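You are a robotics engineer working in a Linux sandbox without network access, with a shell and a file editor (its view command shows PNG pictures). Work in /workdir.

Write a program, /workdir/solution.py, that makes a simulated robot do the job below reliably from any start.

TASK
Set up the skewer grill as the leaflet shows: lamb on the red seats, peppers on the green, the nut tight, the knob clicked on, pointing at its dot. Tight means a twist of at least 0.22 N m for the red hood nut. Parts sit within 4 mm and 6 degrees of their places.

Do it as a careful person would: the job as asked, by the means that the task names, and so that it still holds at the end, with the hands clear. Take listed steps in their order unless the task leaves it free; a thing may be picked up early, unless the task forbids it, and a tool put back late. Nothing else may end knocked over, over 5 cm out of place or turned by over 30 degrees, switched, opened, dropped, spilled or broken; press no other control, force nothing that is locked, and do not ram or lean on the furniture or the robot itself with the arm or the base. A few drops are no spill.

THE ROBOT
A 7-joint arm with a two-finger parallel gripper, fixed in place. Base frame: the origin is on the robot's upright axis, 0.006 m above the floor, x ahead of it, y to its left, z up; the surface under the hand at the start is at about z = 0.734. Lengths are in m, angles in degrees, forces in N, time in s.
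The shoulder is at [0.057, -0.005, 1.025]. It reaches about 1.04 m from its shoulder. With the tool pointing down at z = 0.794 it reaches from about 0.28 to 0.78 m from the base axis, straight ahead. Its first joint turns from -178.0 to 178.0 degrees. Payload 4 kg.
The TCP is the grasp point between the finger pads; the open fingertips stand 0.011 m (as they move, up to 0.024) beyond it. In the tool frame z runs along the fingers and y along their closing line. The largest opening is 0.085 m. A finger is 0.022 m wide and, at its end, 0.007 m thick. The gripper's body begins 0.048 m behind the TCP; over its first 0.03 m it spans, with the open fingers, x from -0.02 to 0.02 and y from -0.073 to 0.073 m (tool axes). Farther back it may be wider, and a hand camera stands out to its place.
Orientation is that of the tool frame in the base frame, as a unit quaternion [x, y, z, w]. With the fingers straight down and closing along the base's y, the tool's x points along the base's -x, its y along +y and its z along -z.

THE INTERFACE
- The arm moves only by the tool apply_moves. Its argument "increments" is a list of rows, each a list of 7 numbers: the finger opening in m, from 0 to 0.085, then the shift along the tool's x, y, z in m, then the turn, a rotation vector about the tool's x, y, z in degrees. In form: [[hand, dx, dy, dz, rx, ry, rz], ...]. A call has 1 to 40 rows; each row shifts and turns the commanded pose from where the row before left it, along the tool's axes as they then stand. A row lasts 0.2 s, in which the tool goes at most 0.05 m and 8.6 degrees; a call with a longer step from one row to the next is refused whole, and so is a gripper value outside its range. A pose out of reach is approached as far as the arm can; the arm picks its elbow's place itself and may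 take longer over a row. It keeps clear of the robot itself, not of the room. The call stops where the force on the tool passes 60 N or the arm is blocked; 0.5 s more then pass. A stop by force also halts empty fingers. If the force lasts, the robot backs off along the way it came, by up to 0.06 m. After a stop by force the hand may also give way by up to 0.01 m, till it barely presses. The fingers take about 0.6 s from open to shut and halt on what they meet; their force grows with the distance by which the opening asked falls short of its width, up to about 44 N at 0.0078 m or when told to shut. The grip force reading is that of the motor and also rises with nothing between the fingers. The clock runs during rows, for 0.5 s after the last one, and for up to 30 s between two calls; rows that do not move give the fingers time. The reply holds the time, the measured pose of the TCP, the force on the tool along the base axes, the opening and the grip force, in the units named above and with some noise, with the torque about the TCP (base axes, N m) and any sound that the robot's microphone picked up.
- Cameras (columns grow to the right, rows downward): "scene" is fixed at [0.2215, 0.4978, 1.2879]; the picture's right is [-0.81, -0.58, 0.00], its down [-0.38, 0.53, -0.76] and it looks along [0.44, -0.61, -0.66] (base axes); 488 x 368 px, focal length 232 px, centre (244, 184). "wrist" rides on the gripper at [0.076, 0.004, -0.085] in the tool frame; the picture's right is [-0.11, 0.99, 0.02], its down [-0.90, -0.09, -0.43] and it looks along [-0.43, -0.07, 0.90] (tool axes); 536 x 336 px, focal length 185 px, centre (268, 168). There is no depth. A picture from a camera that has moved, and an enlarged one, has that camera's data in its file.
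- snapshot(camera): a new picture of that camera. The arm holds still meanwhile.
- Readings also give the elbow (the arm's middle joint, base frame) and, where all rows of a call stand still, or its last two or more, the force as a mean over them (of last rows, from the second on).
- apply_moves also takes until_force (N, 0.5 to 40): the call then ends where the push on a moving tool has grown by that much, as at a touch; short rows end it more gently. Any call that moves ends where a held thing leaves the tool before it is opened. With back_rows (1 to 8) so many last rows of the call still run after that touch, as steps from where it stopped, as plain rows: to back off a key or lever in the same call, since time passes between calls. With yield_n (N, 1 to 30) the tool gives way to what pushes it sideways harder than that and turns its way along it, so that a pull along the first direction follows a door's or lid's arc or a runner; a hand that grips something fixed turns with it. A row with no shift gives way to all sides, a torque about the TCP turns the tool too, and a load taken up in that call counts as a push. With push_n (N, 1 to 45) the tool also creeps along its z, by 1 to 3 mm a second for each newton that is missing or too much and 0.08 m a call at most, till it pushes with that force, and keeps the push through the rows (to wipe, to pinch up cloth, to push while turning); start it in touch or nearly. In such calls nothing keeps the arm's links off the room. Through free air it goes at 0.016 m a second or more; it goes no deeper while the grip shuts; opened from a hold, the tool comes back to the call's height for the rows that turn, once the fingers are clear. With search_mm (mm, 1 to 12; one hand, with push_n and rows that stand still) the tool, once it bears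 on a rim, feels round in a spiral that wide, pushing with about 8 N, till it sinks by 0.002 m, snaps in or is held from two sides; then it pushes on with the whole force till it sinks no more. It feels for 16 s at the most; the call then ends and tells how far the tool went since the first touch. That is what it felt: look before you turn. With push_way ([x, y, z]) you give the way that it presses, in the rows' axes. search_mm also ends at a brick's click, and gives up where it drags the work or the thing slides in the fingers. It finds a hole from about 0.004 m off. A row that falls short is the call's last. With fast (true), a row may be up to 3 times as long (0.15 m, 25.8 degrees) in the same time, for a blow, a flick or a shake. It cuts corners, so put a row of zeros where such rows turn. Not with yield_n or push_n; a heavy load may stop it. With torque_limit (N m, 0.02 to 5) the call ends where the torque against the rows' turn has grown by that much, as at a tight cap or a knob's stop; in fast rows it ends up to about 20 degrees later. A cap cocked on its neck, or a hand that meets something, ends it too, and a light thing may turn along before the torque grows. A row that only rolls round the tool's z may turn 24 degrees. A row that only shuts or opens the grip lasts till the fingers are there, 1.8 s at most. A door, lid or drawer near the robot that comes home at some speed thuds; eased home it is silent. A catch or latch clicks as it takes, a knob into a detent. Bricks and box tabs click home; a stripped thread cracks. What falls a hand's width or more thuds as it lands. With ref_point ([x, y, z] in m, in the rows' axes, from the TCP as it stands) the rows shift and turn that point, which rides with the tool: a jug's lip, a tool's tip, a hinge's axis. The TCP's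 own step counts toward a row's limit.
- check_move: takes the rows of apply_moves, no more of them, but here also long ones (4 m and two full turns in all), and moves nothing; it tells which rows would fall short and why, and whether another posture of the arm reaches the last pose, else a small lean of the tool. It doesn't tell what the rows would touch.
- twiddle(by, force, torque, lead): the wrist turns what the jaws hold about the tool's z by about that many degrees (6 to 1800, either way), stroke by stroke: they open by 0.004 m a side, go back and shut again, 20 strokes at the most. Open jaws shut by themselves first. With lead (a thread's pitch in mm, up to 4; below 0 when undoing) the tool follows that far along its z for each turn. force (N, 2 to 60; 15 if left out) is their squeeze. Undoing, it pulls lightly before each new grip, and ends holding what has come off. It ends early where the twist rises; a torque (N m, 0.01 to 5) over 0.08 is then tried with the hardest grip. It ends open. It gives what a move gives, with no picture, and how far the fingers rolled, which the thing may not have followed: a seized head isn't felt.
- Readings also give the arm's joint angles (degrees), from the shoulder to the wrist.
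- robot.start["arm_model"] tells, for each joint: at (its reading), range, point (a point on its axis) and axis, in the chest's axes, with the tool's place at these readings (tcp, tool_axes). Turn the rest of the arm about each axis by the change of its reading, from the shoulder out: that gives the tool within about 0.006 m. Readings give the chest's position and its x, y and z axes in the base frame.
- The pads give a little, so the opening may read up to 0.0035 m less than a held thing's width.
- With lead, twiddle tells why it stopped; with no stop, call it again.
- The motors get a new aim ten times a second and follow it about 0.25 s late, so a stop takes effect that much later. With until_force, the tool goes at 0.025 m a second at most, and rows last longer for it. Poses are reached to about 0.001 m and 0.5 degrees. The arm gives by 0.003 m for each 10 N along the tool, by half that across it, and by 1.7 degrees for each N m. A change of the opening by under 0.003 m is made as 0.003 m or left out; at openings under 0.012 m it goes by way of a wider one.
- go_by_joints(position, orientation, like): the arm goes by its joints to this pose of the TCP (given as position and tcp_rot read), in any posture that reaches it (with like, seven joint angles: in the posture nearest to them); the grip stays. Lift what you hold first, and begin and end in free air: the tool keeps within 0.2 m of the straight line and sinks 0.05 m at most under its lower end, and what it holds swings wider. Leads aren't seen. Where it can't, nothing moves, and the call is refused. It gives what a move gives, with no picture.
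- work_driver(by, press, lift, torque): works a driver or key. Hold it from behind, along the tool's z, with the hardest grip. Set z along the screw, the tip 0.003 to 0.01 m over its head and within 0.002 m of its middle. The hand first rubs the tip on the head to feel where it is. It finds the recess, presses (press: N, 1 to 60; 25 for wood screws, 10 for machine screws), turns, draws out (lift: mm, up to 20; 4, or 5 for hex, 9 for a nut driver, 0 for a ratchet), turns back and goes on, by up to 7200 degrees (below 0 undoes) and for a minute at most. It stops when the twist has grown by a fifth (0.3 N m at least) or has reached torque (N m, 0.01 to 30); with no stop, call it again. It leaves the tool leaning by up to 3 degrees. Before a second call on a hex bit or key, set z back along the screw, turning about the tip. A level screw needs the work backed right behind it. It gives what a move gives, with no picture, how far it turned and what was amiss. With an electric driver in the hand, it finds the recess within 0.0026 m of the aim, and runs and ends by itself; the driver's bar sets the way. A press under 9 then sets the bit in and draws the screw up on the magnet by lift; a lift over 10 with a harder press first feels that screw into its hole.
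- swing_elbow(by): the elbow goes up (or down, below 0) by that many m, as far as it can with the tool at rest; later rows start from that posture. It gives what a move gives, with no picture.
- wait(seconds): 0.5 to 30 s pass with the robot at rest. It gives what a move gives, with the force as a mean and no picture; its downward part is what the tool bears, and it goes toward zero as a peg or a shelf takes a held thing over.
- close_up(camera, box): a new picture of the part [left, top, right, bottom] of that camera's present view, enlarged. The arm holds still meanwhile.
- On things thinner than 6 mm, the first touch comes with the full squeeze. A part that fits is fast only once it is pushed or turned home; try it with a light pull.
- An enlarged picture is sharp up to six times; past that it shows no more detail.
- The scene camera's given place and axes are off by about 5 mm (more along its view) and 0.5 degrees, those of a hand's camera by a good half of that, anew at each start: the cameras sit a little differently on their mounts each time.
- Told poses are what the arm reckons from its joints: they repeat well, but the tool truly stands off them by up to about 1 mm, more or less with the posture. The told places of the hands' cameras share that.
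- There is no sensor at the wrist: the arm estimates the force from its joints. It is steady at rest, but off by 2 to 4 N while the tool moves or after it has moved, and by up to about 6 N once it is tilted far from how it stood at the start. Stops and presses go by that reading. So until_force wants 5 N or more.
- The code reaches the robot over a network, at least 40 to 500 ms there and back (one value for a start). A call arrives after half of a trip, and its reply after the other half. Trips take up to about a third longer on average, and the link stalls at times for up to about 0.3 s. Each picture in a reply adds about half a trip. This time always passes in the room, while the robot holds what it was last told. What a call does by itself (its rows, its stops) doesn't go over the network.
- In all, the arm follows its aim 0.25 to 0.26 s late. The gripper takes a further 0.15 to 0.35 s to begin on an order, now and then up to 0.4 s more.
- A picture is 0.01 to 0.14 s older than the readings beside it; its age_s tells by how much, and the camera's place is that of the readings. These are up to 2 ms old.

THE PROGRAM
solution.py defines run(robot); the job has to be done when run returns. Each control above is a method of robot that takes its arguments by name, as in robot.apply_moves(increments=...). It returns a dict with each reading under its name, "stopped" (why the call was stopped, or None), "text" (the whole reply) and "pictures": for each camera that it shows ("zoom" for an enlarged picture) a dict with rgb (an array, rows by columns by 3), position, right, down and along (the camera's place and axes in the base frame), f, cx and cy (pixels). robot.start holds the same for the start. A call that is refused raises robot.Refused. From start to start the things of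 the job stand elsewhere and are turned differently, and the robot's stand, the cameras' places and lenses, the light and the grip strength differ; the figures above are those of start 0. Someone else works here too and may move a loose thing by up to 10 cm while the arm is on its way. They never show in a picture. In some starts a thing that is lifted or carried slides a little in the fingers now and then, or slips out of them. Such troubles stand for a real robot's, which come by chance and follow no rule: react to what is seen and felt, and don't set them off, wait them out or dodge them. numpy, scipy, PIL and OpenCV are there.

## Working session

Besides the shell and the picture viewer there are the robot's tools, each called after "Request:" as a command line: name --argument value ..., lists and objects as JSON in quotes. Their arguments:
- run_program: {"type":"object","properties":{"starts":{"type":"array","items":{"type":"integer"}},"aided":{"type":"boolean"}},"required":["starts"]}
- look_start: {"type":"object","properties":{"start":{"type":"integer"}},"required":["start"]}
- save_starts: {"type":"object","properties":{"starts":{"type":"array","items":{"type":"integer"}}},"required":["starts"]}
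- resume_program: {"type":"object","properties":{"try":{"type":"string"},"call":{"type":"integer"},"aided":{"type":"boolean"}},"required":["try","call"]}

Start 0 reads:
time_s: 0.0
position: [0.5206, 0.0373, 1.0287]
tcp_rot: [-0.001, 1.0, 0.0, 0.0]
force: [0.0, 0.0, 0.0]
torque: [0.0, 0.0, 0.0]
finger_gap: 0.0853
finger_force: 0.1
joint angles: [-32.7, 36.8, -67.5, 80.8, 33.8, 84.4, 146.4]
elbow: [0.2631, -0.1409, 1.365]
chest position: [0.0, -0.0001, 1.0248]
chest axes: [[1.0, 0.0003, 0.0], [-0.0003, 1.0, 0.0], [0.0, 0.0, 1.0]]
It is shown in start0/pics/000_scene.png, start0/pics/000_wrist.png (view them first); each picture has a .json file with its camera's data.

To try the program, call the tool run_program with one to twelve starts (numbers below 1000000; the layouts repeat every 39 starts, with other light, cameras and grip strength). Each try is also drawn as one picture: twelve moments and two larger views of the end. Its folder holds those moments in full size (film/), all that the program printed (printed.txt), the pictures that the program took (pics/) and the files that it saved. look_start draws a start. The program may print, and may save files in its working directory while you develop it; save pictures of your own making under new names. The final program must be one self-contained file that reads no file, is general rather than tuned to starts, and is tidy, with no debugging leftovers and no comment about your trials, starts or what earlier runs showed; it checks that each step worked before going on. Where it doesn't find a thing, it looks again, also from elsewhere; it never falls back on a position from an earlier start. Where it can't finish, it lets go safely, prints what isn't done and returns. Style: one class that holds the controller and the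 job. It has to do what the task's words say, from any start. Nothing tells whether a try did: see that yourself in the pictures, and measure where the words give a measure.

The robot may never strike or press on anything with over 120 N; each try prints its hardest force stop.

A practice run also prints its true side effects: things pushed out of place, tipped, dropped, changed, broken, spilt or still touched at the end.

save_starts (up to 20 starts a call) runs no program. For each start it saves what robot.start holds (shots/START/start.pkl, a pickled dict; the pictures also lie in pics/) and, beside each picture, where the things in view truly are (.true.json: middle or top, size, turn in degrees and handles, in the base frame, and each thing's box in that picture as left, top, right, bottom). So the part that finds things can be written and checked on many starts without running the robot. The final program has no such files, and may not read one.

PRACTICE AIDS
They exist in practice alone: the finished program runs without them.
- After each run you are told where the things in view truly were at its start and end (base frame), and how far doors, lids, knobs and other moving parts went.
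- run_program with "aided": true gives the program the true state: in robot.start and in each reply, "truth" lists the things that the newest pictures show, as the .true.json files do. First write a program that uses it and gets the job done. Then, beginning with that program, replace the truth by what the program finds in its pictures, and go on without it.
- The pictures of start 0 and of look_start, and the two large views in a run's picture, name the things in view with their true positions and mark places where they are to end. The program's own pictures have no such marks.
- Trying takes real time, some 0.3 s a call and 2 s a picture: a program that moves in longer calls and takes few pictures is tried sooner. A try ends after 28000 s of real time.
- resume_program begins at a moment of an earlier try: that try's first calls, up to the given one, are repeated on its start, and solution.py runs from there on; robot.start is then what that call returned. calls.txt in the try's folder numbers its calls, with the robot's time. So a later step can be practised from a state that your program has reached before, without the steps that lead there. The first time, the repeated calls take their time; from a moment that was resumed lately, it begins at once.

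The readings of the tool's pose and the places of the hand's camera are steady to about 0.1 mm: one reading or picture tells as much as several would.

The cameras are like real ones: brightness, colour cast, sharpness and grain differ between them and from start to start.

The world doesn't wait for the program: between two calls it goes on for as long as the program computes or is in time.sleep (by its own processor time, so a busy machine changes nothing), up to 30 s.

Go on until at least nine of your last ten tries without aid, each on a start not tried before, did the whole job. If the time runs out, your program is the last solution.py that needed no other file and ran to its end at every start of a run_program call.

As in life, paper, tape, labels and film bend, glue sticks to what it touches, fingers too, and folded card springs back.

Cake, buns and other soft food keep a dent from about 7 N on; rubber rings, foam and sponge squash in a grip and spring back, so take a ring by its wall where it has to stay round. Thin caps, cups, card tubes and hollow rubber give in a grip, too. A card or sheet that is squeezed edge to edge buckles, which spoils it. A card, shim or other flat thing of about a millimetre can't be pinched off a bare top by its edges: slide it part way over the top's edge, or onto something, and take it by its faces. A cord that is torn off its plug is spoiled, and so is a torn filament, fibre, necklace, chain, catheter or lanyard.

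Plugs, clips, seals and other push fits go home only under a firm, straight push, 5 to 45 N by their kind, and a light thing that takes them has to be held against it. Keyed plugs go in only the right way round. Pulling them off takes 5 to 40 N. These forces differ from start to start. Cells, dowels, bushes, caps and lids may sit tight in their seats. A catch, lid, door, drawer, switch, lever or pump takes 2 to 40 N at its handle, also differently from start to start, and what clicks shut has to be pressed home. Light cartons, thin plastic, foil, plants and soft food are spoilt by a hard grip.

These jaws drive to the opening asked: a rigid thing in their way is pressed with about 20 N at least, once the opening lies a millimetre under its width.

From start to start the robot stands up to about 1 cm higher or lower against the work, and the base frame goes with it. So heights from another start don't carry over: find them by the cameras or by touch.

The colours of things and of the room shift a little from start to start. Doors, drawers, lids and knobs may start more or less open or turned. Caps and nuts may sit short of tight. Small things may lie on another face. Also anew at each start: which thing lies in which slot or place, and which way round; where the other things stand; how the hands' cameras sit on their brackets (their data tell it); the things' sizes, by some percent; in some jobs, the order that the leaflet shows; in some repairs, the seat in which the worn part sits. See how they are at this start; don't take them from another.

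```bash
cd /workdir; ls -laR . | head -50; cat start0/pics/*.json; nproc; python3 -c "import cv2,scipy,numpy;print(cv2.__version__,scipy.__version__,numpy.__version__)"
```

```text
.:
total 16
drwxr-xr-x  4 agent agent 4096 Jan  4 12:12 .
drwxr-xr-x 22 root  root  4096 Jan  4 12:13 ..
drwxr-xr-x  2 agent agent 4096 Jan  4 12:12 pics
drwxr-xr-x  3 agent agent 4096 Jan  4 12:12 start0

./pics:
total 8
drwxr-xr-x 2 agent agent 4096 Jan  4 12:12 .
drwxr-xr-x 4 agent agent 4096 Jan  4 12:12 ..

./start0:
total 12
drwxr-xr-x 3 agent agent 4096 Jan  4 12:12 .
drwxr-xr-x 4 agent agent 4096 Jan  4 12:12 ..
drwxr-xr-x 2 agent agent 4096 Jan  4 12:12 pics

./start0/pics:
total 604
drwxr-xr-x 2 agent agent   4096 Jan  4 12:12 .
drwxr-xr-x 3 agent agent   4096 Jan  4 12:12 ..
-rw-r--r-- 1 agent agent    198 Jan  1  1970 000_scene.json
-rw-r--r-- 1 agent agent 306877 Jan  1  1970 000_scene.png
-rw-r--r-- 1 agent agent    198 Jan  1  1970 000_wrist.json
-rw-r--r-- 1 agent agent 291403 Jan  1  1970 000_wrist.png
{"position": [0.2215, 0.4978, 1.2879], "right": [-0.8123, -0.5833, 0.0], "down": [-0.3821, 0.5321, -0.7556], "along": [0.4407, -0.6137, -0.6551], "f": 231.6, "cx": 244.0, "cy": 184.0, "age_s": 0.09}{"position": [0.445, 0.0406, 1.1138], "right": [0.1104, 0.9937, -0.021], "down": [0.8969, -0.0905, 0.4328], "along": [0.4282, -0.0666, -0.9012], "f": 184.8, "cx": 268.0, "cy": 168.0, "age_s": 0.038}2
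4.12.0 1.16.1 2.3.5
```

View /workdir/start0/pics/000_scene.png

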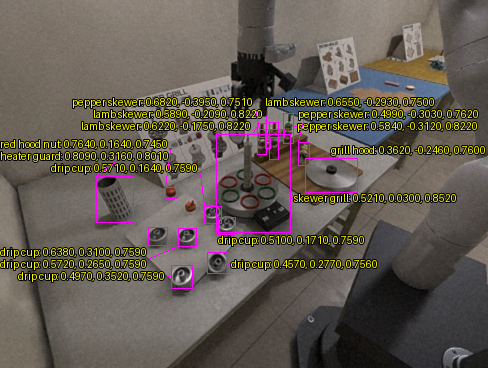

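View /workdir/start0/pics/000_wrist.png

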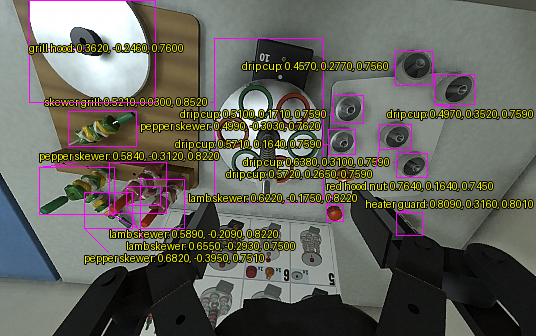

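Request:
save_starts --starts '[0,1,2,3,4,5,6,7,8,9,10,11,12,13,14,15,16,17,18,19]'

```text
shots/0: start.pkl, pics/000_scene.true.json, pics/000_wrist.true.json
shots/1: start.pkl, pics/000_scene.true.json, pics/000_wrist.true.json
shots/2: start.pkl, pics/000_scene.true.json, pics/000_wrist.true.json
shots/3: start.pkl, pics/000_scene.true.json, pics/000_wrist.true.json
shots/4: start.pkl, pics/000_scene.true.json, pics/000_wrist.true.json
shots/5: start.pkl, pics/000_scene.true.json, pics/000_wrist.true.json
shots/6: start.pkl, pics/000_scene.true.json, pics/000_wrist.true.json
shots/7: start.pkl, pics/000_scene.true.json, pics/000_wrist.true.json
shots/8: start.pkl, pics/000_scene.true.json, pics/000_wrist.true.json
shots/9: start.pkl, pics/000_scene.true.json, pics/000_wrist.true.json
shots/10: start.pkl, pics/000_scene.true.json, pics/000_wrist.true.json
shots/11: start.pkl, pics/000_scene.true.json, pics/000_wrist.true.json
shots/12: start.pkl, pics/000_scene.true.json, pics/000_wrist.true.json
shots/13: start.pkl, pics/000_scene.true.json, pics/000_wrist.true.json
shots/14: start.pkl, pics/000_scene.true.json, pics/000_wrist.true.json
shots/15: start.pkl, pics/000_scene.true.json, pics/000_wrist.true.json
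shots/16: start.pkl, pics/000_scene.true.json, pics/000_wrist.true.json
shots/17: start.pkl, pics/000_scene.true.json, pics/000_wrist.true.json
shots/18: start.pkl, pics/000_scene.true.json, pics/000_wrist.true.json
shots/19: start.pkl, pics/000_scene.true.json, pics/000_wrist.true.json
```

```bash
cd /workdir; ls -R shots | head -30; cat shots/0/pics/*.true.json; python3 -c "
import pickle
d=pickle.load(open('shots/0/start.pkl','rb'))
for k,v in d.items():
    if k!='pictures': print(k,v)
"
```

```text
shots:
0
1
10
11
12
13
14
15
16
17
18
19
2
3
4
5
6
7
8
9

shots/0:
pics
start.pkl

shots/0/pics:
000_scene.json
000_scene.png
000_scene.true.json
{"time_s": 0.0, "things": [{"name": "skewer grill", "centre": [0.521, 0.03, 0.852], "size": [0.203, 0.257, 0.236], "yaw": -107.0, "tilt": 0, "foot_top_z": [0.734, 0.97], "box": [216, 134, 290, 232]}, {"name": "drip cup", "centre": [0.497, 0.352, 0.759], "size": [0.048, 0.048, 0.032], "yaw": 123.0, "tilt": 0, "foot_top_z": [0.743, 0.775], "box": [171, 265, 192, 288]}, {"name": "drip cup", "centre": [0.457, 0.277, 0.756], "size": [0.048, 0.048, 0.032], "yaw": -84.0, "tilt": 26, "foot_top_z": [0.73, 0.783], "box": [207, 252, 227, 273]}, {"name": "drip cup", "centre": [0.51, 0.171, 0.759], "size": [0.048, 0.048, 0.032], "yaw": 109.0, "tilt": 0, "foot_top_z": [0.743, 0.775], "box": [218, 217, 235, 234]}, {"name": "drip cup", "centre": [0.638, 0.31, 0.759], "size": [0.048, 0.048, 0.032], "yaw": -11.0, "tilt": 0, "foot_top_z": [0.743, 0.775], "box": [148, 227, 167, 245]}, {"name": "drip cup", "centre": [0.572, 0.265, 0.759], "size": [0.048, 0.048, 0.032], "yaw": -74.0, "tilt": 0, "foot_top_z": [0.743, 0.775], "box": [178, 228, 196, 246]}, {"name": "drip cup", "centre": [0.571, 0.164, 0.759], "size": [0.048, 0.048, 0.032], "yaw": 69.0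, "tilt": 0, "foot_top_z": [0.743, 0.775], "box": [204, 206, 221, 223]}, {"name": "lamb skewer", "centre": [0.622, -0.175, 0.822], "size": [0.036, 0.036, 0.156], "yaw": -106.0, "tilt": 2, "foot_top_z": [0.743, 0.9], "box": [257, 123, 266, 154]}, {"name": "pepper skewer", "centre": [0.584, -0.312, 0.822], "size": [0.036, 0.036, 0.156], "yaw": -133.0, "tilt": 2, "foot_top_z": [0.743, 0.9], "box": [283, 113, 293, 143]}, {"name": "lamb skewer", "centre": [0.589, -0.209, 0.822], "size": [0.036, 0.036, 0.156], "yaw": -110.0, "tilt": 3, "foot_top_z": [0.743, 0.901], "box": [269, 122, 278, 159]}, {"name": "pepper skewer", "centre": [0.499, -0.303, 0.762], "size": [0.036, 0.036, 0.156], "yaw": 7.0, "tilt": 94, "foot_top_z": [0.734, 0.789], "box": [298, 142, 309, 165]}, {"name": "lamb skewer", "centre": [0.655, -0.293, 0.75], "size": [0.036, 0.036, 0.156], "yaw": 20.0, "tilt": 92, "foot_top_z": [0.722, 0.778], "box": [265, 137, 270, 148]}, {"name": "pepper skewer", "centre": [0.682, -0.395, 0.751], "size": [0.036, 0.036, 0.156], "yaw": -77.0, "tilt": 94, "foot_top_z": [0.724, 0.779], "box": [259, 129, 284, 137]}, {"name": "heater guard", "centre": [0.809, 0.316, 0.801], "size": [0.054, 0.054, 0.135], "yaw": -164.0, "tilt": 0, "foot_top_z": [0.734, 0.869], "box": [96, 176, 133, 222]}, {"name": "grill hood", "centre": [0.362, -0.246, 0.76], "size": [0.183, 0.183, 0.031], "yaw": 12.0, "tilt": 0, "foot_top_z": [0.744, 0.775], "box": [305, 158, 357, 192]}, {"name": "red hood nut", "centre": [0.764, 0.164, 0.745], "size": [0.035, 0.035, 0.023], "yaw": 103.0, "tilt": 0, "foot_top_z": [0.734, 0.757], "box": [165, 187, 177, 198]}]}{"time_s": 0.0, "things": [{"name": "skewer grill", "centre": [0.521, 0.03, 0.852], "size": [0.203, 0.257, 0.236], "yaw": -107.0, "tilt": 0, "foot_top_z": [0.734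, 0.97], "box": [214, 38, 323, 202]}, {"name": "drip cup", "centre": [0.497, 0.352, 0.759], "size": [0.048, 0.048, 0.032], "yaw": 123.0, "tilt": 0, "foot_top_z": [0.743, 0.775], "box": [434, 74, 474, 104]}, {"name": "drip cup", "centre": [0.457, 0.277, 0.756], "size": [0.048, 0.048, 0.032], "yaw": -84.0, "tilt": 26, "foot_top_z": [0.73, 0.783], "box": [395, 51, 432, 85]}, {"name": "drip cup", "centre": [0.51, 0.171, 0.759], "size": [0.048, 0.048, 0.032], "yaw": 109.0, "tilt": 0, "foot_top_z": [0.743, 0.775], "box": [333, 95, 363, 123]}, {"name": "drip cup", "centre": [0.638, 0.31, 0.759], "size": [0.048, 0.048, 0.032], "yaw": -11.0, "tilt": 0, "foot_top_z": [0.743, 0.775], "box": [396, 153, 427, 177]}, {"name": "drip cup", "centre": [0.572, 0.265, 0.759], "size": [0.048, 0.048, 0.032], "yaw": -74.0, "tilt": 0, "foot_top_z": [0.743, 0.775], "box": [379, 124, 411, 149]}, {"name": "drip cup", "centre": [0.571, 0.164, 0.759], "size": [0.048, 0.048, 0.032], "yaw": 69.0, "tilt": 0, "foot_top_z": [0.743, 0.775], "box": [328, 129, 355, 154]}, {"name": "lamb skewer", "centre": [0.622, -0.175, 0.822], "size": [0.036, 0.036, 0.156], "yaw": -106.0, "tilt": 2, "foot_top_z": [0.743, 0.9], "box": [140, 179, 184, 228]}, {"name": "pepper skewer", "centre": [0.584, -0.312, 0.822], "size": [0.036, 0.036, 0.156], "yaw": -133.0, "tilt": 2, "foot_top_z": [0.743, 0.9], "box": [39, 167, 114, 214]}, {"name": "lamb skewer", "centre": [0.589, -0.209, 0.822], "size": [0.036, 0.036, 0.156], "yaw": -110.0, "tilt": 3, "foot_top_z": [0.743, 0.901], "box": [109, 162, 166, 213]}, {"name": "pepper skewer", "centre": [0.499, -0.303, 0.762], "size": [0.036, 0.036, 0.156], "yaw": 7.0, "tilt": 94, "foot_top_z": [0.734, 0.789], "box": [68, 111, 136, 146]}, {"name": "lamb skewer", "centre": [0.655, -0.293, 0.75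], "size": [0.036, 0.036, 0.156], "yaw": 20.0, "tilt": 92, "foot_top_z": [0.722, 0.778], "box": [126, 186, 160, 205]}, {"name": "pepper skewer", "centre": [0.682, -0.395, 0.751], "size": [0.036, 0.036, 0.156], "yaw": -77.0, "tilt": 94, "foot_top_z": [0.724, 0.779], "box": [84, 192, 132, 228]}, {"name": "heater guard", "centre": [0.809, 0.316, 0.801], "size": [0.054, 0.054, 0.135], "yaw": -164.0, "tilt": 0, "foot_top_z": [0.734, 0.869], "box": [396, 212, 422, 235]}, {"name": "grill hood", "centre": [0.362, -0.246, 0.76], "size": [0.183, 0.183, 0.031], "yaw": 12.0, "tilt": 0, "foot_top_z": [0.744, 0.775], "box": [29, 0, 155, 102]}, {"name": "red hood nut", "centre": [0.764, 0.164, 0.745], "size": [0.035, 0.035, 0.023], "yaw": 103.0, "tilt": 0, "foot_top_z": [0.734, 0.757], "box": [326, 205, 343, 221]}]}stopped None
text time_s: 0.0
position: [0.5206, 0.0373, 1.0287]
tcp_rot: [-0.001, 1.0, 0.0, 0.0]
force: [0.0, 0.0, 0.0]
torque: [0.0, 0.0, 0.0]
finger_gap: 0.0853
finger_force: 0.1
joint angles: [-32.7, 36.8, -67.5, 80.8, 33.8, 84.4, 146.4]
elbow: [0.2631, -0.1409, 1.365]
chest position: [0.0, -0.0001, 1.0248]
chest axes: [[1.0, 0.0003, 0.0], [-0.0003, 1.0, 0.0], [0.0, 0.0, 1.0]]
time_s 0.0
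position [0.5206, 0.0373, 1.0287]
tcp_rot [-0.001, 1.0, 0.0, 0.0]
force [0.0, 0.0, 0.0]
torque [0.0, 0.0, 0.0]
finger_gap 0.0853
finger_force 0.1
joint angles [-32.7, 36.8, -67.5, 80.8, 33.8, 84.4, 146.4]
elbow [0.2631, -0.1409, 1.365]
chest position [0.0, -0.0001, 1.0248]
chest axes [[1.0, 0.0003, 0.0], [-0.0003, 1.0, 0.0], [0.0, 0.0, 1.0]]
arm_model {'at': [-32.68, 36.79, -67.47, 80.75, 33.76, 84.39, 146.36], 'range': [[-175.0, 175.0], [-126.0, 126.0], [-175.0, 175.0], [2.0, 145.0], [-175.0, 175.0], [-117.0, 117.0], [-175.0, 175.0]], 'point': [[0.06, 0.0, -0.1284], [0.0571, -0.0045, 0.0], [0.1597, -0.0779, 0.1685], [0.2631, -0.1413, 0.3405], [0.433, -0.0217, 0.3237], [0.5207, 0.0369, 0.3133], [0.5206, 0.0371, 0.1459]], 'axis': [[0.0, 0.0, 1.0], [0.5399, 0.8417, 0.0], [-0.504, 0.3233, -0.8009], [-0.4158, 0.7219, 0.5531], [-0.8282, -0.5519, 0.0977], [-0.5545, 0.8322, 0.0001], [0.0, -0.0001, 1.0]], 'slides': [False, False, False, False, False, False, False], 'tcp': [0.5206, 0.0371, 0.0038], 'tool_axes': [[-1.0, -0.0007, 0.0], [-0.0007, 1.0, 0.0001], [0.0, 0.0001, -1.0]]}
```

```bash
cd /workdir; mkdir -p v; cat > tools.py <<'E'
import cv2,numpy as np,json,pickle
def up(p,s=2):
    im=cv2.imread(p); return cv2.resize(im,None,fx=s,fy=s,interpolation=cv2.INTER_CUBIC)
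def sheet(paths,out,cols=3,s=1):
    ims=[up(p,s) if isinstance(p,str) else p for p in paths]
    h=max(i.shape[0] for i in ims); w=max(i.shape[1] for i in ims)
    rows=(len(ims)+cols-1)//cols
    S=np.zeros((h*rows,w*cols,3),np.uint8)
    for k,i in enumerate(ims):
        S[k//cols*h:k//cols*h+i.shape[0],k%cols*w:k%cols*w+i.shape[1]]=i
    cv2.imwrite(out,S)
E
python3 -c "
from tools import *
sheet(['shots/0/pics/000_scene.png'],'v/a.png',1,3)
sheet(['shots/0/pics/000_wrist.png'],'v/b.png',1,3)
sheet(['shots/%d/pics/000_wrist.png'%i for i in range(1,13)],'v/c.png',3,1)
sheet(['shots/%d/pics/000_scene.png'%i for i in range(1,13)],'v/d.png',3,1)
"
```

```text
(no output)
```

View /workdir/v/a.png

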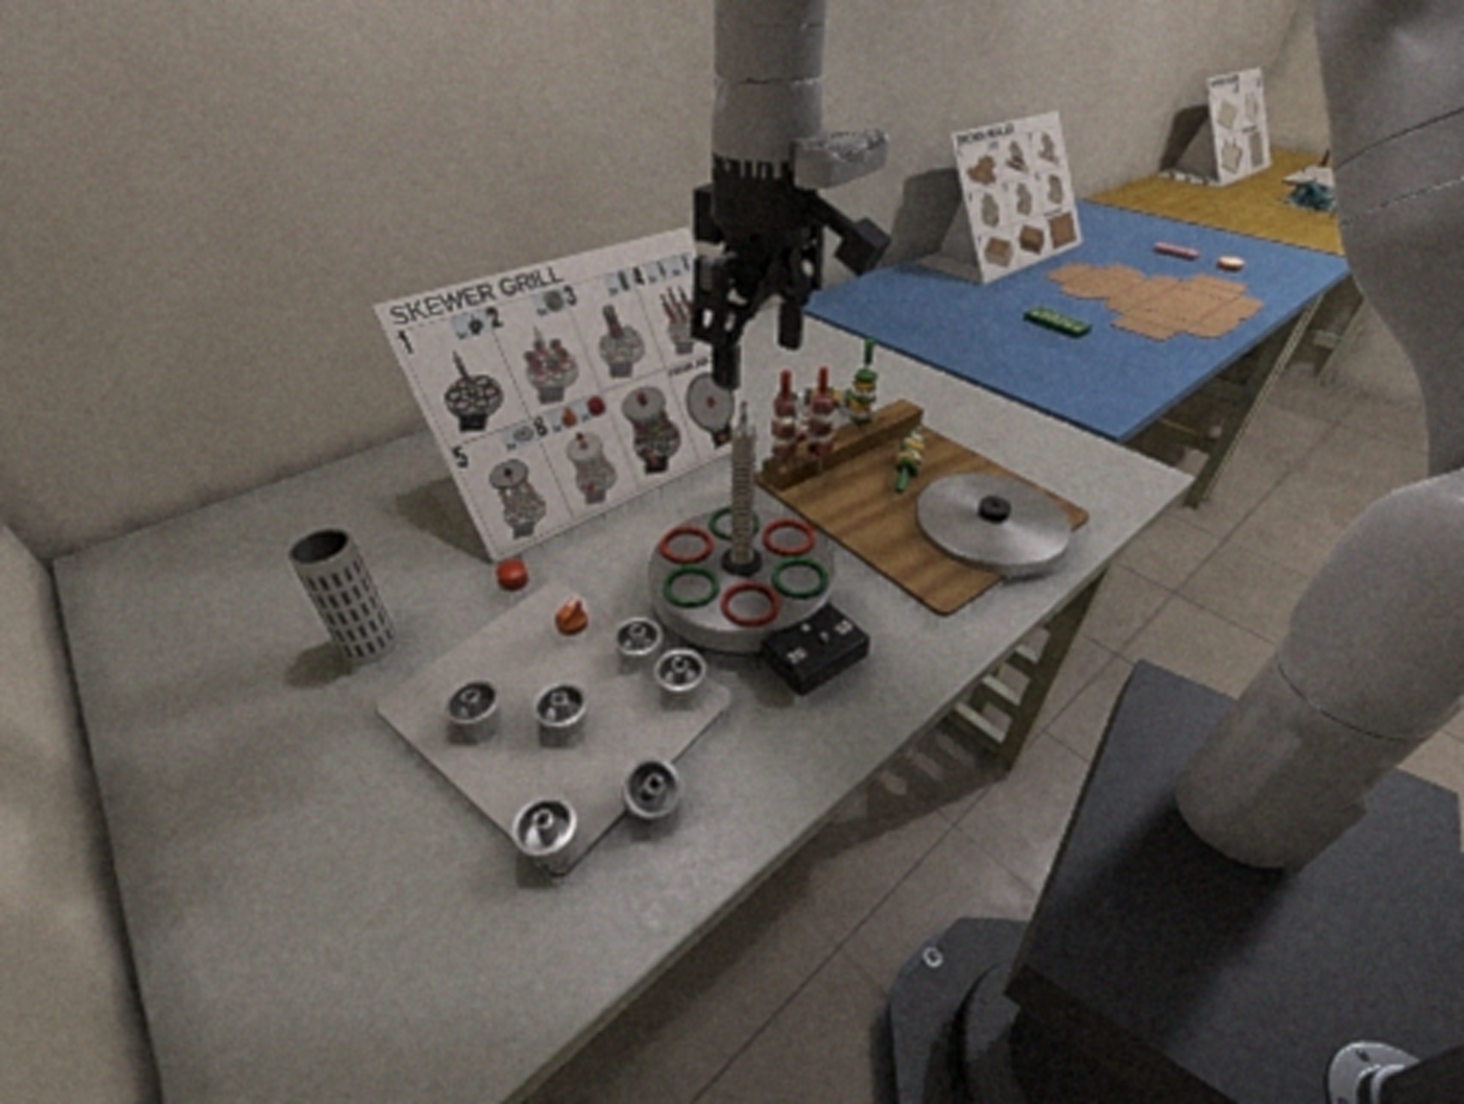

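View /workdir/v/b.png

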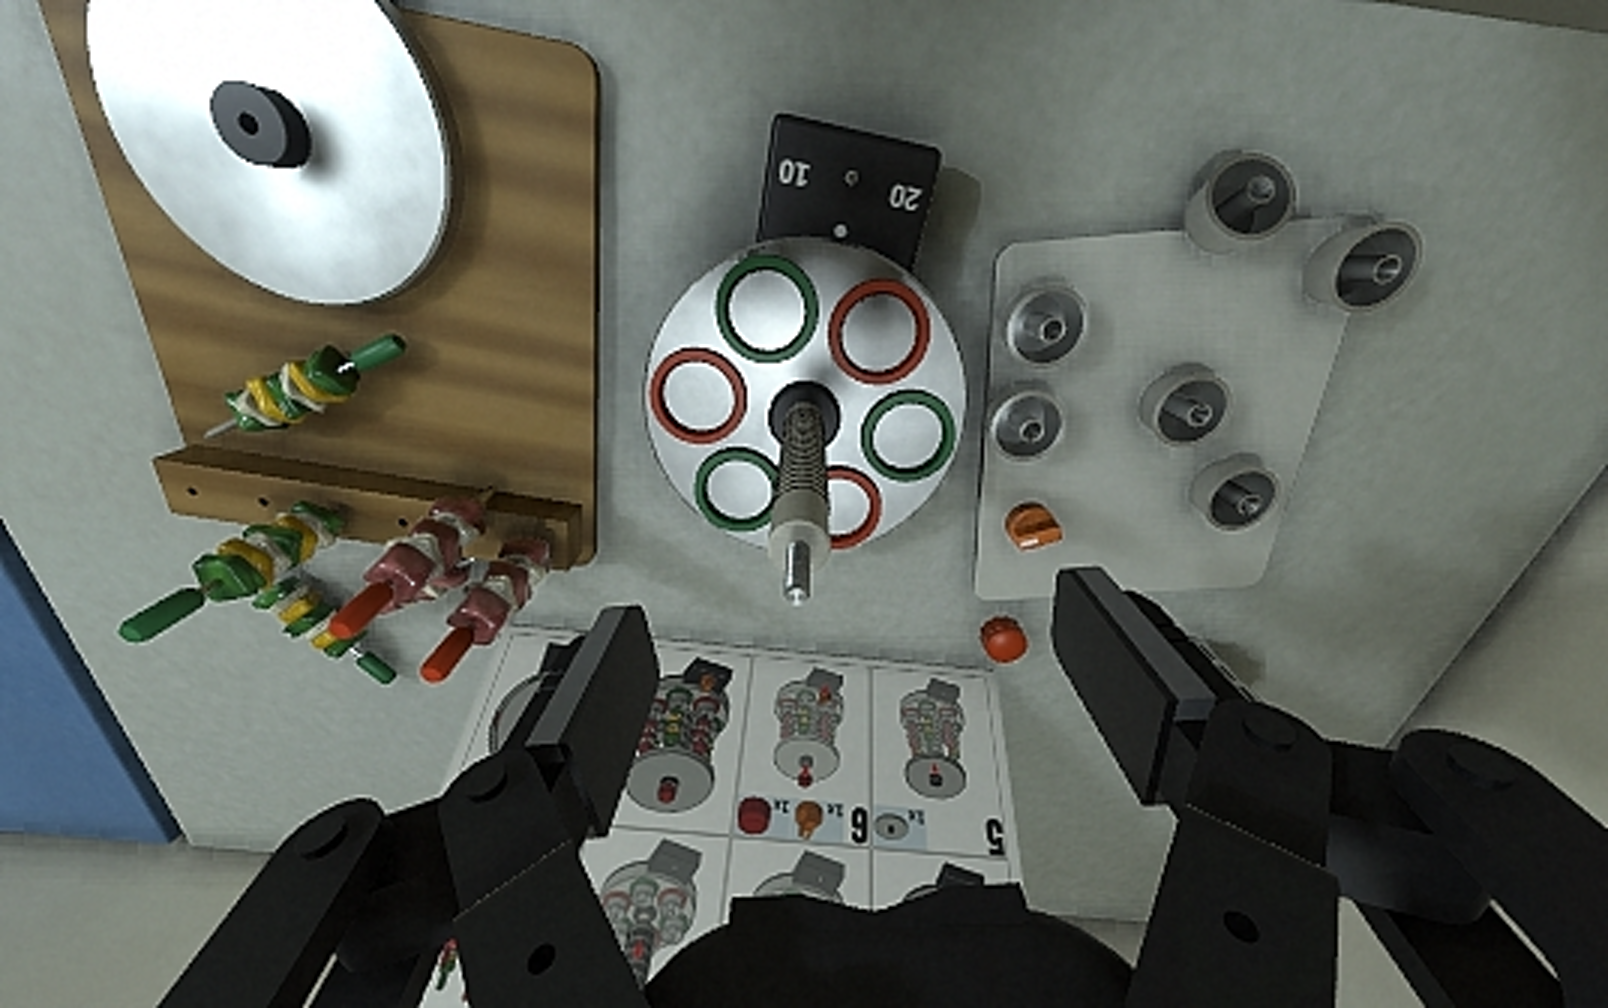

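View /workdir/v/c.png

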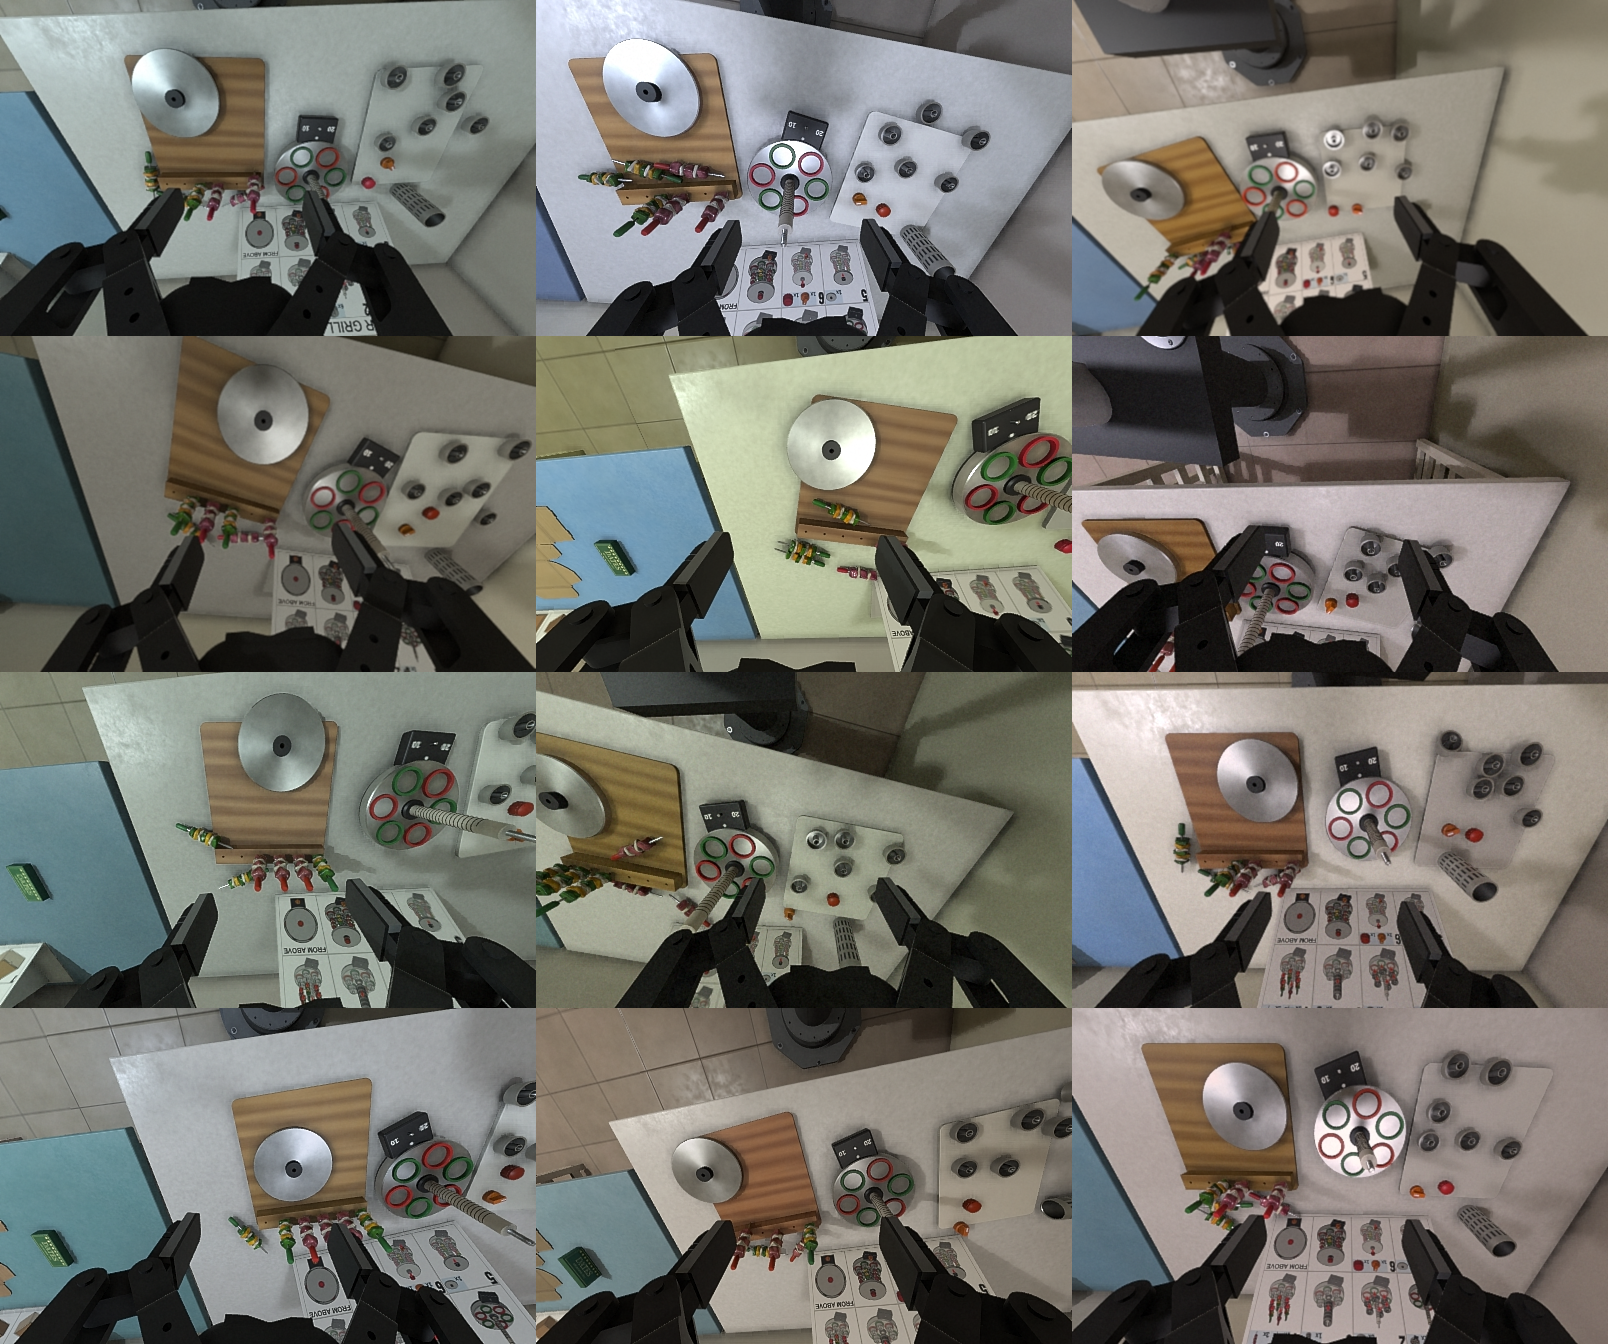

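View /workdir/v/d.png

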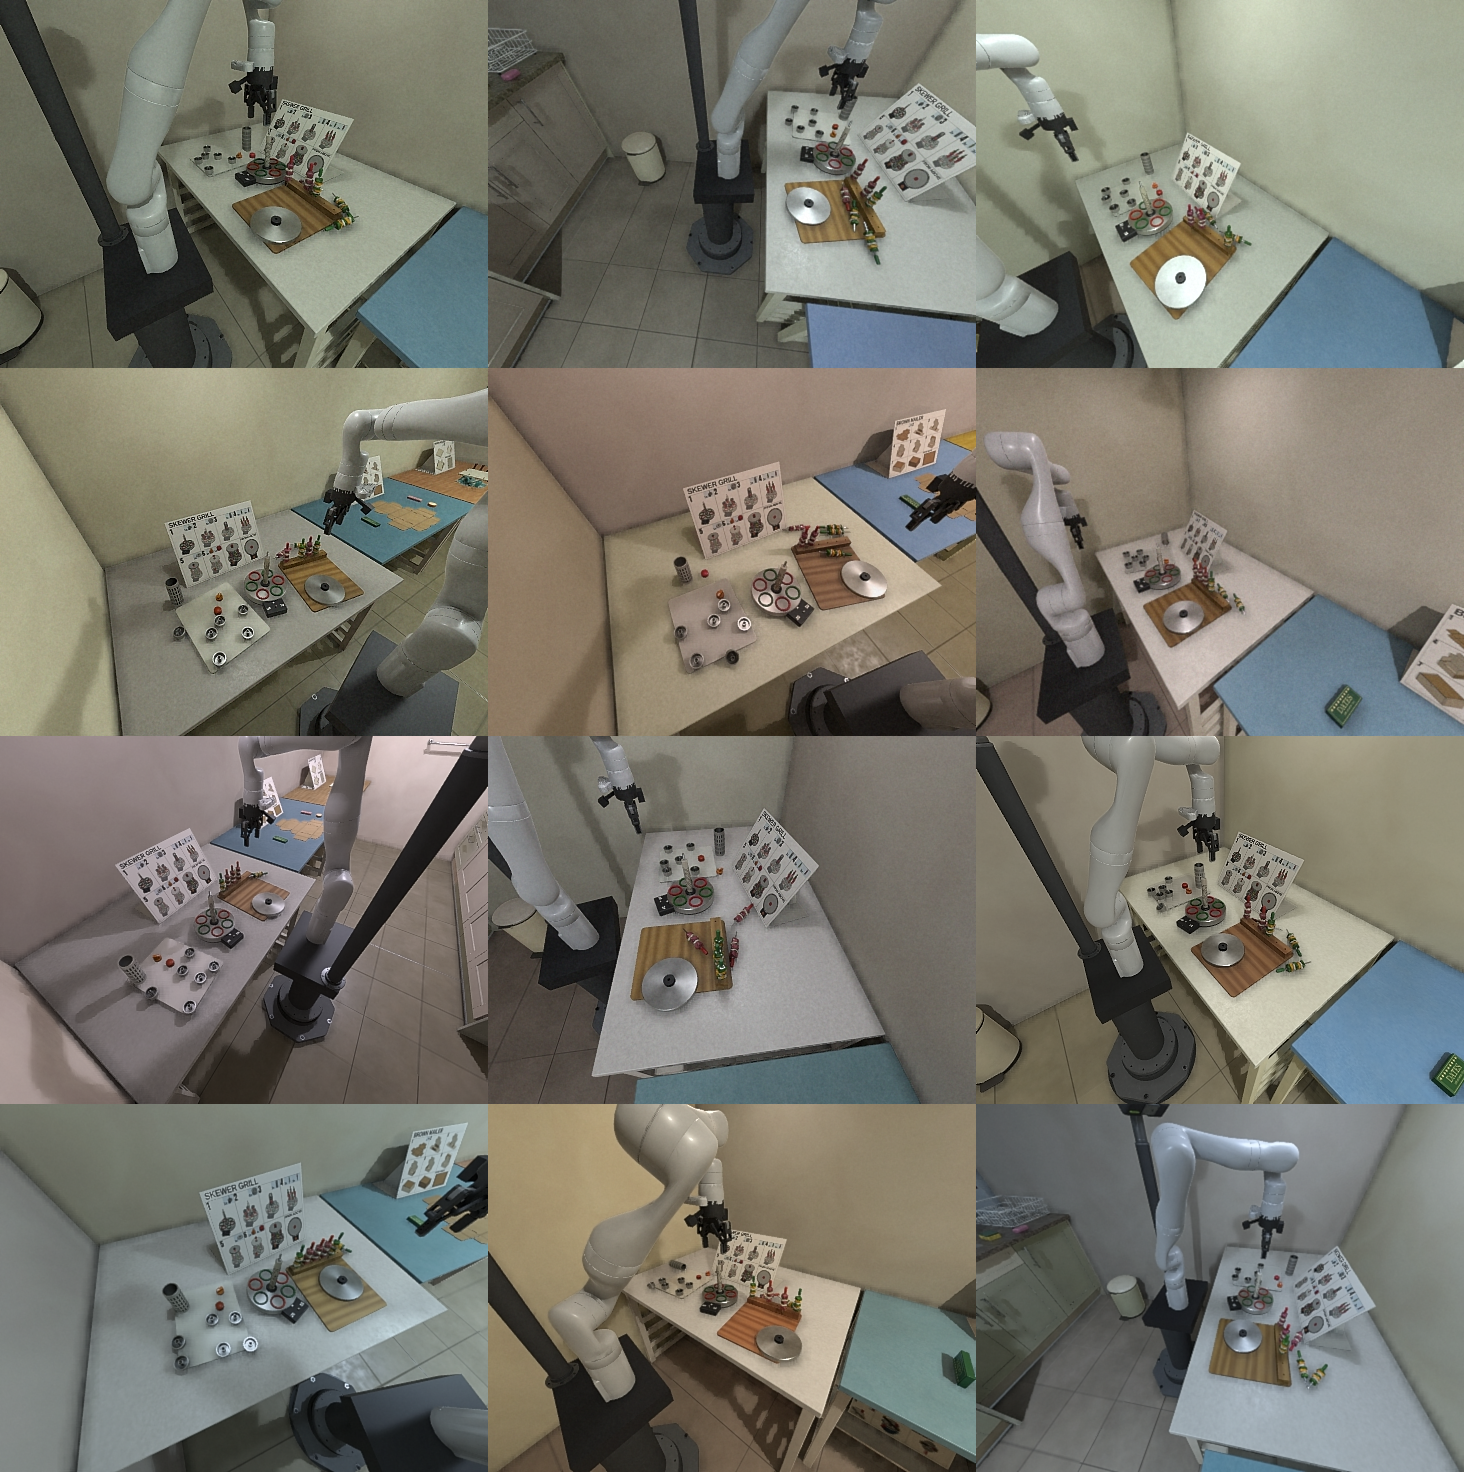

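Request:
save_starts --starts '[20,21,22,23,24,25,26,27,28,29,30,31,32,33,34,35,36,37,38,39]'

```text
shots/20: start.pkl, pics/000_scene.true.json, pics/000_wrist.true.json
shots/21: start.pkl, pics/000_scene.true.json, pics/000_wrist.true.json
shots/22: start.pkl, pics/000_scene.true.json, pics/000_wrist.true.json
shots/23: start.pkl, pics/000_scene.true.json, pics/000_wrist.true.json
shots/24: start.pkl, pics/000_scene.true.json, pics/000_wrist.true.json
shots/25: start.pkl, pics/000_scene.true.json, pics/000_wrist.true.json
shots/26: start.pkl, pics/000_scene.true.json, pics/000_wrist.true.json
shots/27: start.pkl, pics/000_scene.true.json, pics/000_wrist.true.json
shots/28: start.pkl, pics/000_scene.true.json, pics/000_wrist.true.json
shots/29: start.pkl, pics/000_scene.true.json, pics/000_wrist.true.json
shots/30: start.pkl, pics/000_scene.true.json, pics/000_wrist.true.json
shots/31: start.pkl, pics/000_scene.true.json, pics/000_wrist.true.json
shots/32: start.pkl, pics/000_scene.true.json, pics/000_wrist.true.json
shots/33: start.pkl, pics/000_scene.true.json, pics/000_wrist.true.json
shots/34: start.pkl, pics/000_scene.true.json, pics/000_wrist.true.json
shots/35: start.pkl, pics/000_scene.true.json, pics/000_wrist.true.json
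shots/36: start.pkl, pics/000_scene.true.json, pics/000_wrist.true.json
shots/37: start.pkl, pics/000_scene.true.json, pics/000_wrist.true.json
shots/38: start.pkl, pics/000_scene.true.json, pics/000_wrist.true.json
shots/39: start.pkl, pics/000_scene.true.json, pics/000_wrist.true.json
```

```bash
cd /workdir; cat >> tools.py <<'E'
def truth(s):
    T={}
    for c in('scene','wrist'):
        for t in json.load(open(f'shots/{s}/pics/000_{c}.true.json'))['things']:
            T[(t['name'],tuple(t.get('centre',t.get('top',[]))))]=t
    return list(T.values())
def start(s): return pickle.load(open(f'shots/{s}/start.pkl','rb'))
E
python3 -c "
from tools import *
import collections
N=collections.Counter();K=set()
for s in range(40):
    T=truth(s)
    for t in T: N[t['name']]+=1; K|=set(t)
    g=[t for t in T if t['name']=='skewer grill'][0]
    def tl(n): return [t['tilt'] for t in T if n in t['name']]
    print(s,g['centre'][:2],g['yaw'],g['size'][2],g['foot_top_z'][0],'cup',tl('cup'),'L',tl('lamb'),'P',tl('pepper'),'G',tl('guard'),'H',tl('grill hood'),'N',tl('nut'),'K',tl('knob'))
print(N,K)
"
```

```text
0 [0.521, 0.03] -107.0 0.236 0.734 cup [0, 26, 0, 0, 0, 0] L [2, 3, 92] P [2, 94, 94] G [0] H [0] N [0] K []
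1 [0.572, 0.248] -90.0 0.223 0.741 cup [0, 0, 0, 0, 0, 0] L [4, 87, 2] P [2, 94, 94] G [0] H [0] N [0] K []
2 [0.51, 0.054] -106.0 0.217 0.749 cup [0, 0, 0, 0, 0, 0] L [2, 88, 2] P [2, 90, 102] G [0] H [0] N [0] K []
3 [0.48, 0.154] -88.0 0.237 0.748 cup [0, 0, 0, 0, 0, 0] L [99, 2, 1] P [93, 90, 2] G [0] H [0] N [0] K []
4 [0.557, 0.018] -119.0 0.217 0.748 cup [0, 0, 0, 0, 0, 0] L [2, 92, 4] P [3, 2, 94] G [0] H [0] N [0] K []
5 [0.471, 0.228] -64.0 0.214 0.749 cup [0, 29, 0, 0, 0, 0] L [2, 2, 92] P [94, 91, 90] G [0] H [0] N [0] K []
6 [0.416, 0.297] -87.0 0.235 0.741 cup [0, 0, 0, 0, 0, 0] L [2, 2, 2] P [2, 90, 93] G [90] H [0] N [0] K []
7 [0.451, 0.196] -101.0 0.214 0.745 cup [0, 0, 0, 0, 0, 0] L [2, 2, 2] P [3, 94, 101] G [0] H [0] N [0] K []
8 [0.467, 0.058] -86.0 0.233 0.748 cup [0, 0, 0, 0, 0, 0] L [92, 88, 88] P [2, 2, 3] G [0] H [0] N [0] K []
9 [0.431, 0.116] -73.0 0.226 0.735 cup [0, 0, 27, 0, 0, 0] L [2, 88, 2] P [2, 94, 89] G [0] H [0] N [0] K []
10 [0.501, 0.336] -53.0 0.212 0.731 cup [0, 0, 0, 0, 0, 0] L [3, 2, 2] P [3, 2, 94] G [0] H [0] N [0] K []
11 [0.577, 0.102] -67.0 0.217 0.749 cup [20, 0, 0, 0, 0, 0] L [5, 92, 4] P [94, 3, 2] G [90] H [0] N [0] K []
12 [0.428, 0.075] -69.0 0.22 0.746 cup [0, 0, 0, 0, 0, 0] L [3, 92, 3] P [2, 90, 93] G [0] H [0] N [0] K []
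13 [0.56, 0.064] -81.0 0.232 0.743 cup [0, 0, 0, 0, 0, 0] L [2, 3, 92] P [94, 3, 93] G [0] H [0] N [0] K []
14 [0.473, 0.204] -74.0 0.222 0.735 cup [0, 0, 0, 0, 0, 0] L [2, 2, 88] P [93, 3, 91] G [0] H [0] N [0] K []
15 [0.491, 0.122] -104.0 0.231 0.748 cup [0, 0, 0, 0, 0, 0] L [4, 91, 2] P [90, 5, 2] G [0] H [0] N [0] K []
16 [0.522, 0.016] -98.0 0.229 0.744 cup [0, 0, 0, 0, 0, 0] L [3, 3, 92] P [3, 2, 94] G [0] H [0] N [0] K []
17 [0.378, 0.204] -65.0 0.234 0.743 cup [0, 0, 21, 0, 0, 0] L [3, 92, 2] P [5, 2, 91] G [0] H [0] N [0] K []
18 [0.63, 0.029] -78.0 0.228 0.742 cup [0, 0, 0, 0, 0, 0] L [2, 4, 92] P [3, 3, 94] G [0] H [0] N [0] K []
19 [0.575, -0.013] -99.0 0.228 0.734 cup [0, 0, 0, 0, 0, 0] L [2, 92, 92] P [2, 2, 94] G [0] H [0] N [0] K []
20 [0.44, 0.148] 124.0 0.216 0.747 cup [0, 0, 0, 0, 0, 0] L [88, 92, 1] P [90, 67, 78] G [0] H [0] N [0] K []
21 [0.471, 0.186] -57.0 0.216 0.734 cup [0, 0, 0, 0, 0, 0] L [92, 92, 88] P [94, 2, 93] G [0] H [0] N [0] K []
22 [0.414, 0.137] -86.0 0.215 0.749 cup [0, 0, 0, 0, 0, 0] L [92, 2, 3] P [2, 90, 94] G [0] H [0] N [0] K []
23 [0.5, 0.276] -62.0 0.242 0.746 cup [0, 0, 0, 0, 0, 0] L [2, 4, 2] P [2, 3, 94] G [0] H [0] N [0] K []
24 [0.529, 0.044] -81.0 0.235 0.731 cup [0, 0, 0, 0, 0, 0] L [87, 2, 2] P [99, 90, 78] G [0] H [0] N [0] K []
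25 [0.453, 0.271] -82.0 0.214 0.747 cup [19, 0, 0, 0, 0, 0] L [2, 2, 2] P [3, 94, 73] G [0] H [0] N [29] K []
26 [0.579, 0.192] -85.0 0.217 0.736 cup [0, 0, 0, 0, 0, 0] L [4, 88, 2] P [1, 93, 91] G [0] H [0] N [0] K []
27 [0.543, 0.136] -118.0 0.235 0.734 cup [0, 0, 0, 0, 0, 0] L [92, 2, 2] P [94, 90, 94] G [0] H [0] N [0] K []
28 [0.58, 0.073] -86.0 0.216 0.736 cup [0, 0, 0, 0, 0, 0] L [88, 93, 72] P [94, 94, 91] G [0] H [0] N [0] K []
29 [0.501, 0.147] -72.0 0.228 0.74 cup [0, 0, 0, 0, 0, 0] L [2, 98, 2] P [90, 2, 90] G [0] H [0] N [0] K []
30 [0.518, 0.14] -99.0 0.224 0.737 cup [0, 0, 0, 0, 0, 0] L [2, 2, 2] P [94, 3, 94] G [0] H [0] N [0] K []
31 [0.416, 0.113] -107.0 0.214 0.732 cup [0, 0, 0, 0, 0, 0] L [92, 2, 2] P [94, 1, 89] G [0] H [0] N [0] K []
32 [0.475, 0.222] -103.0 0.22 0.735 cup [0, 0, 0, 0, 0, 0] L [97, 2, 92] P [2, 2, 101] G [0] H [0] N [0] K []
33 [0.482, 0.06] -90.0 0.239 0.735 cup [0, 0, 0, 0, 0, 0] L [2, 3, 88] P [2, 2, 90] G [0] H [0] N [0] K []
34 [0.489, 0.178] -75.0 0.245 0.747 cup [0, 0, 0, 0, 0, 0] L [4, 88, 92] P [3, 93, 94] G [0] H [0] N [0] K []
35 [0.582, 0.161] -101.0 0.238 0.749 cup [23, 0, 0, 0, 0, 0] L [5, 84, 87] P [2, 94, 94] G [90] H [0] N [0] K []
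36 [0.478, 0.127] -90.0 0.243 0.737 cup [0, 0, 0, 0, 0, 0] L [88, 2, 2] P [4, 93, 13] G [0] H [0] N [0] K []
37 [0.609, -0.006] -111.0 0.243 0.74 cup [0, 0, 0, 0, 0, 0] L [94, 2, 89] P [90, 97, 94] G [0] H [0] N [0] K []
38 [0.47, 0.253] -88.0 0.225 0.745 cup [0, 0, 0, 0, 0, 0] L [92, 4, 88] P [2, 90, 78] G [0] H [0] N [0] K []
39 [0.521, 0.03] -107.0 0.236 0.734 cup [0, 26, 0, 0, 0, 0] L [2, 3, 92] P [2, 94, 94] G [0] H [0] N [0] K []
Counter({'drip cup': 240, 'lamb skewer': 120, 'pepper skewer': 120, 'skewer grill': 40, 'heater guard': 40, 'grill hood': 40, 'red hood nut': 40}) {'foot_top_z', 'size', 'name', 'centre', 'yaw', 'tilt', 'box'}
```

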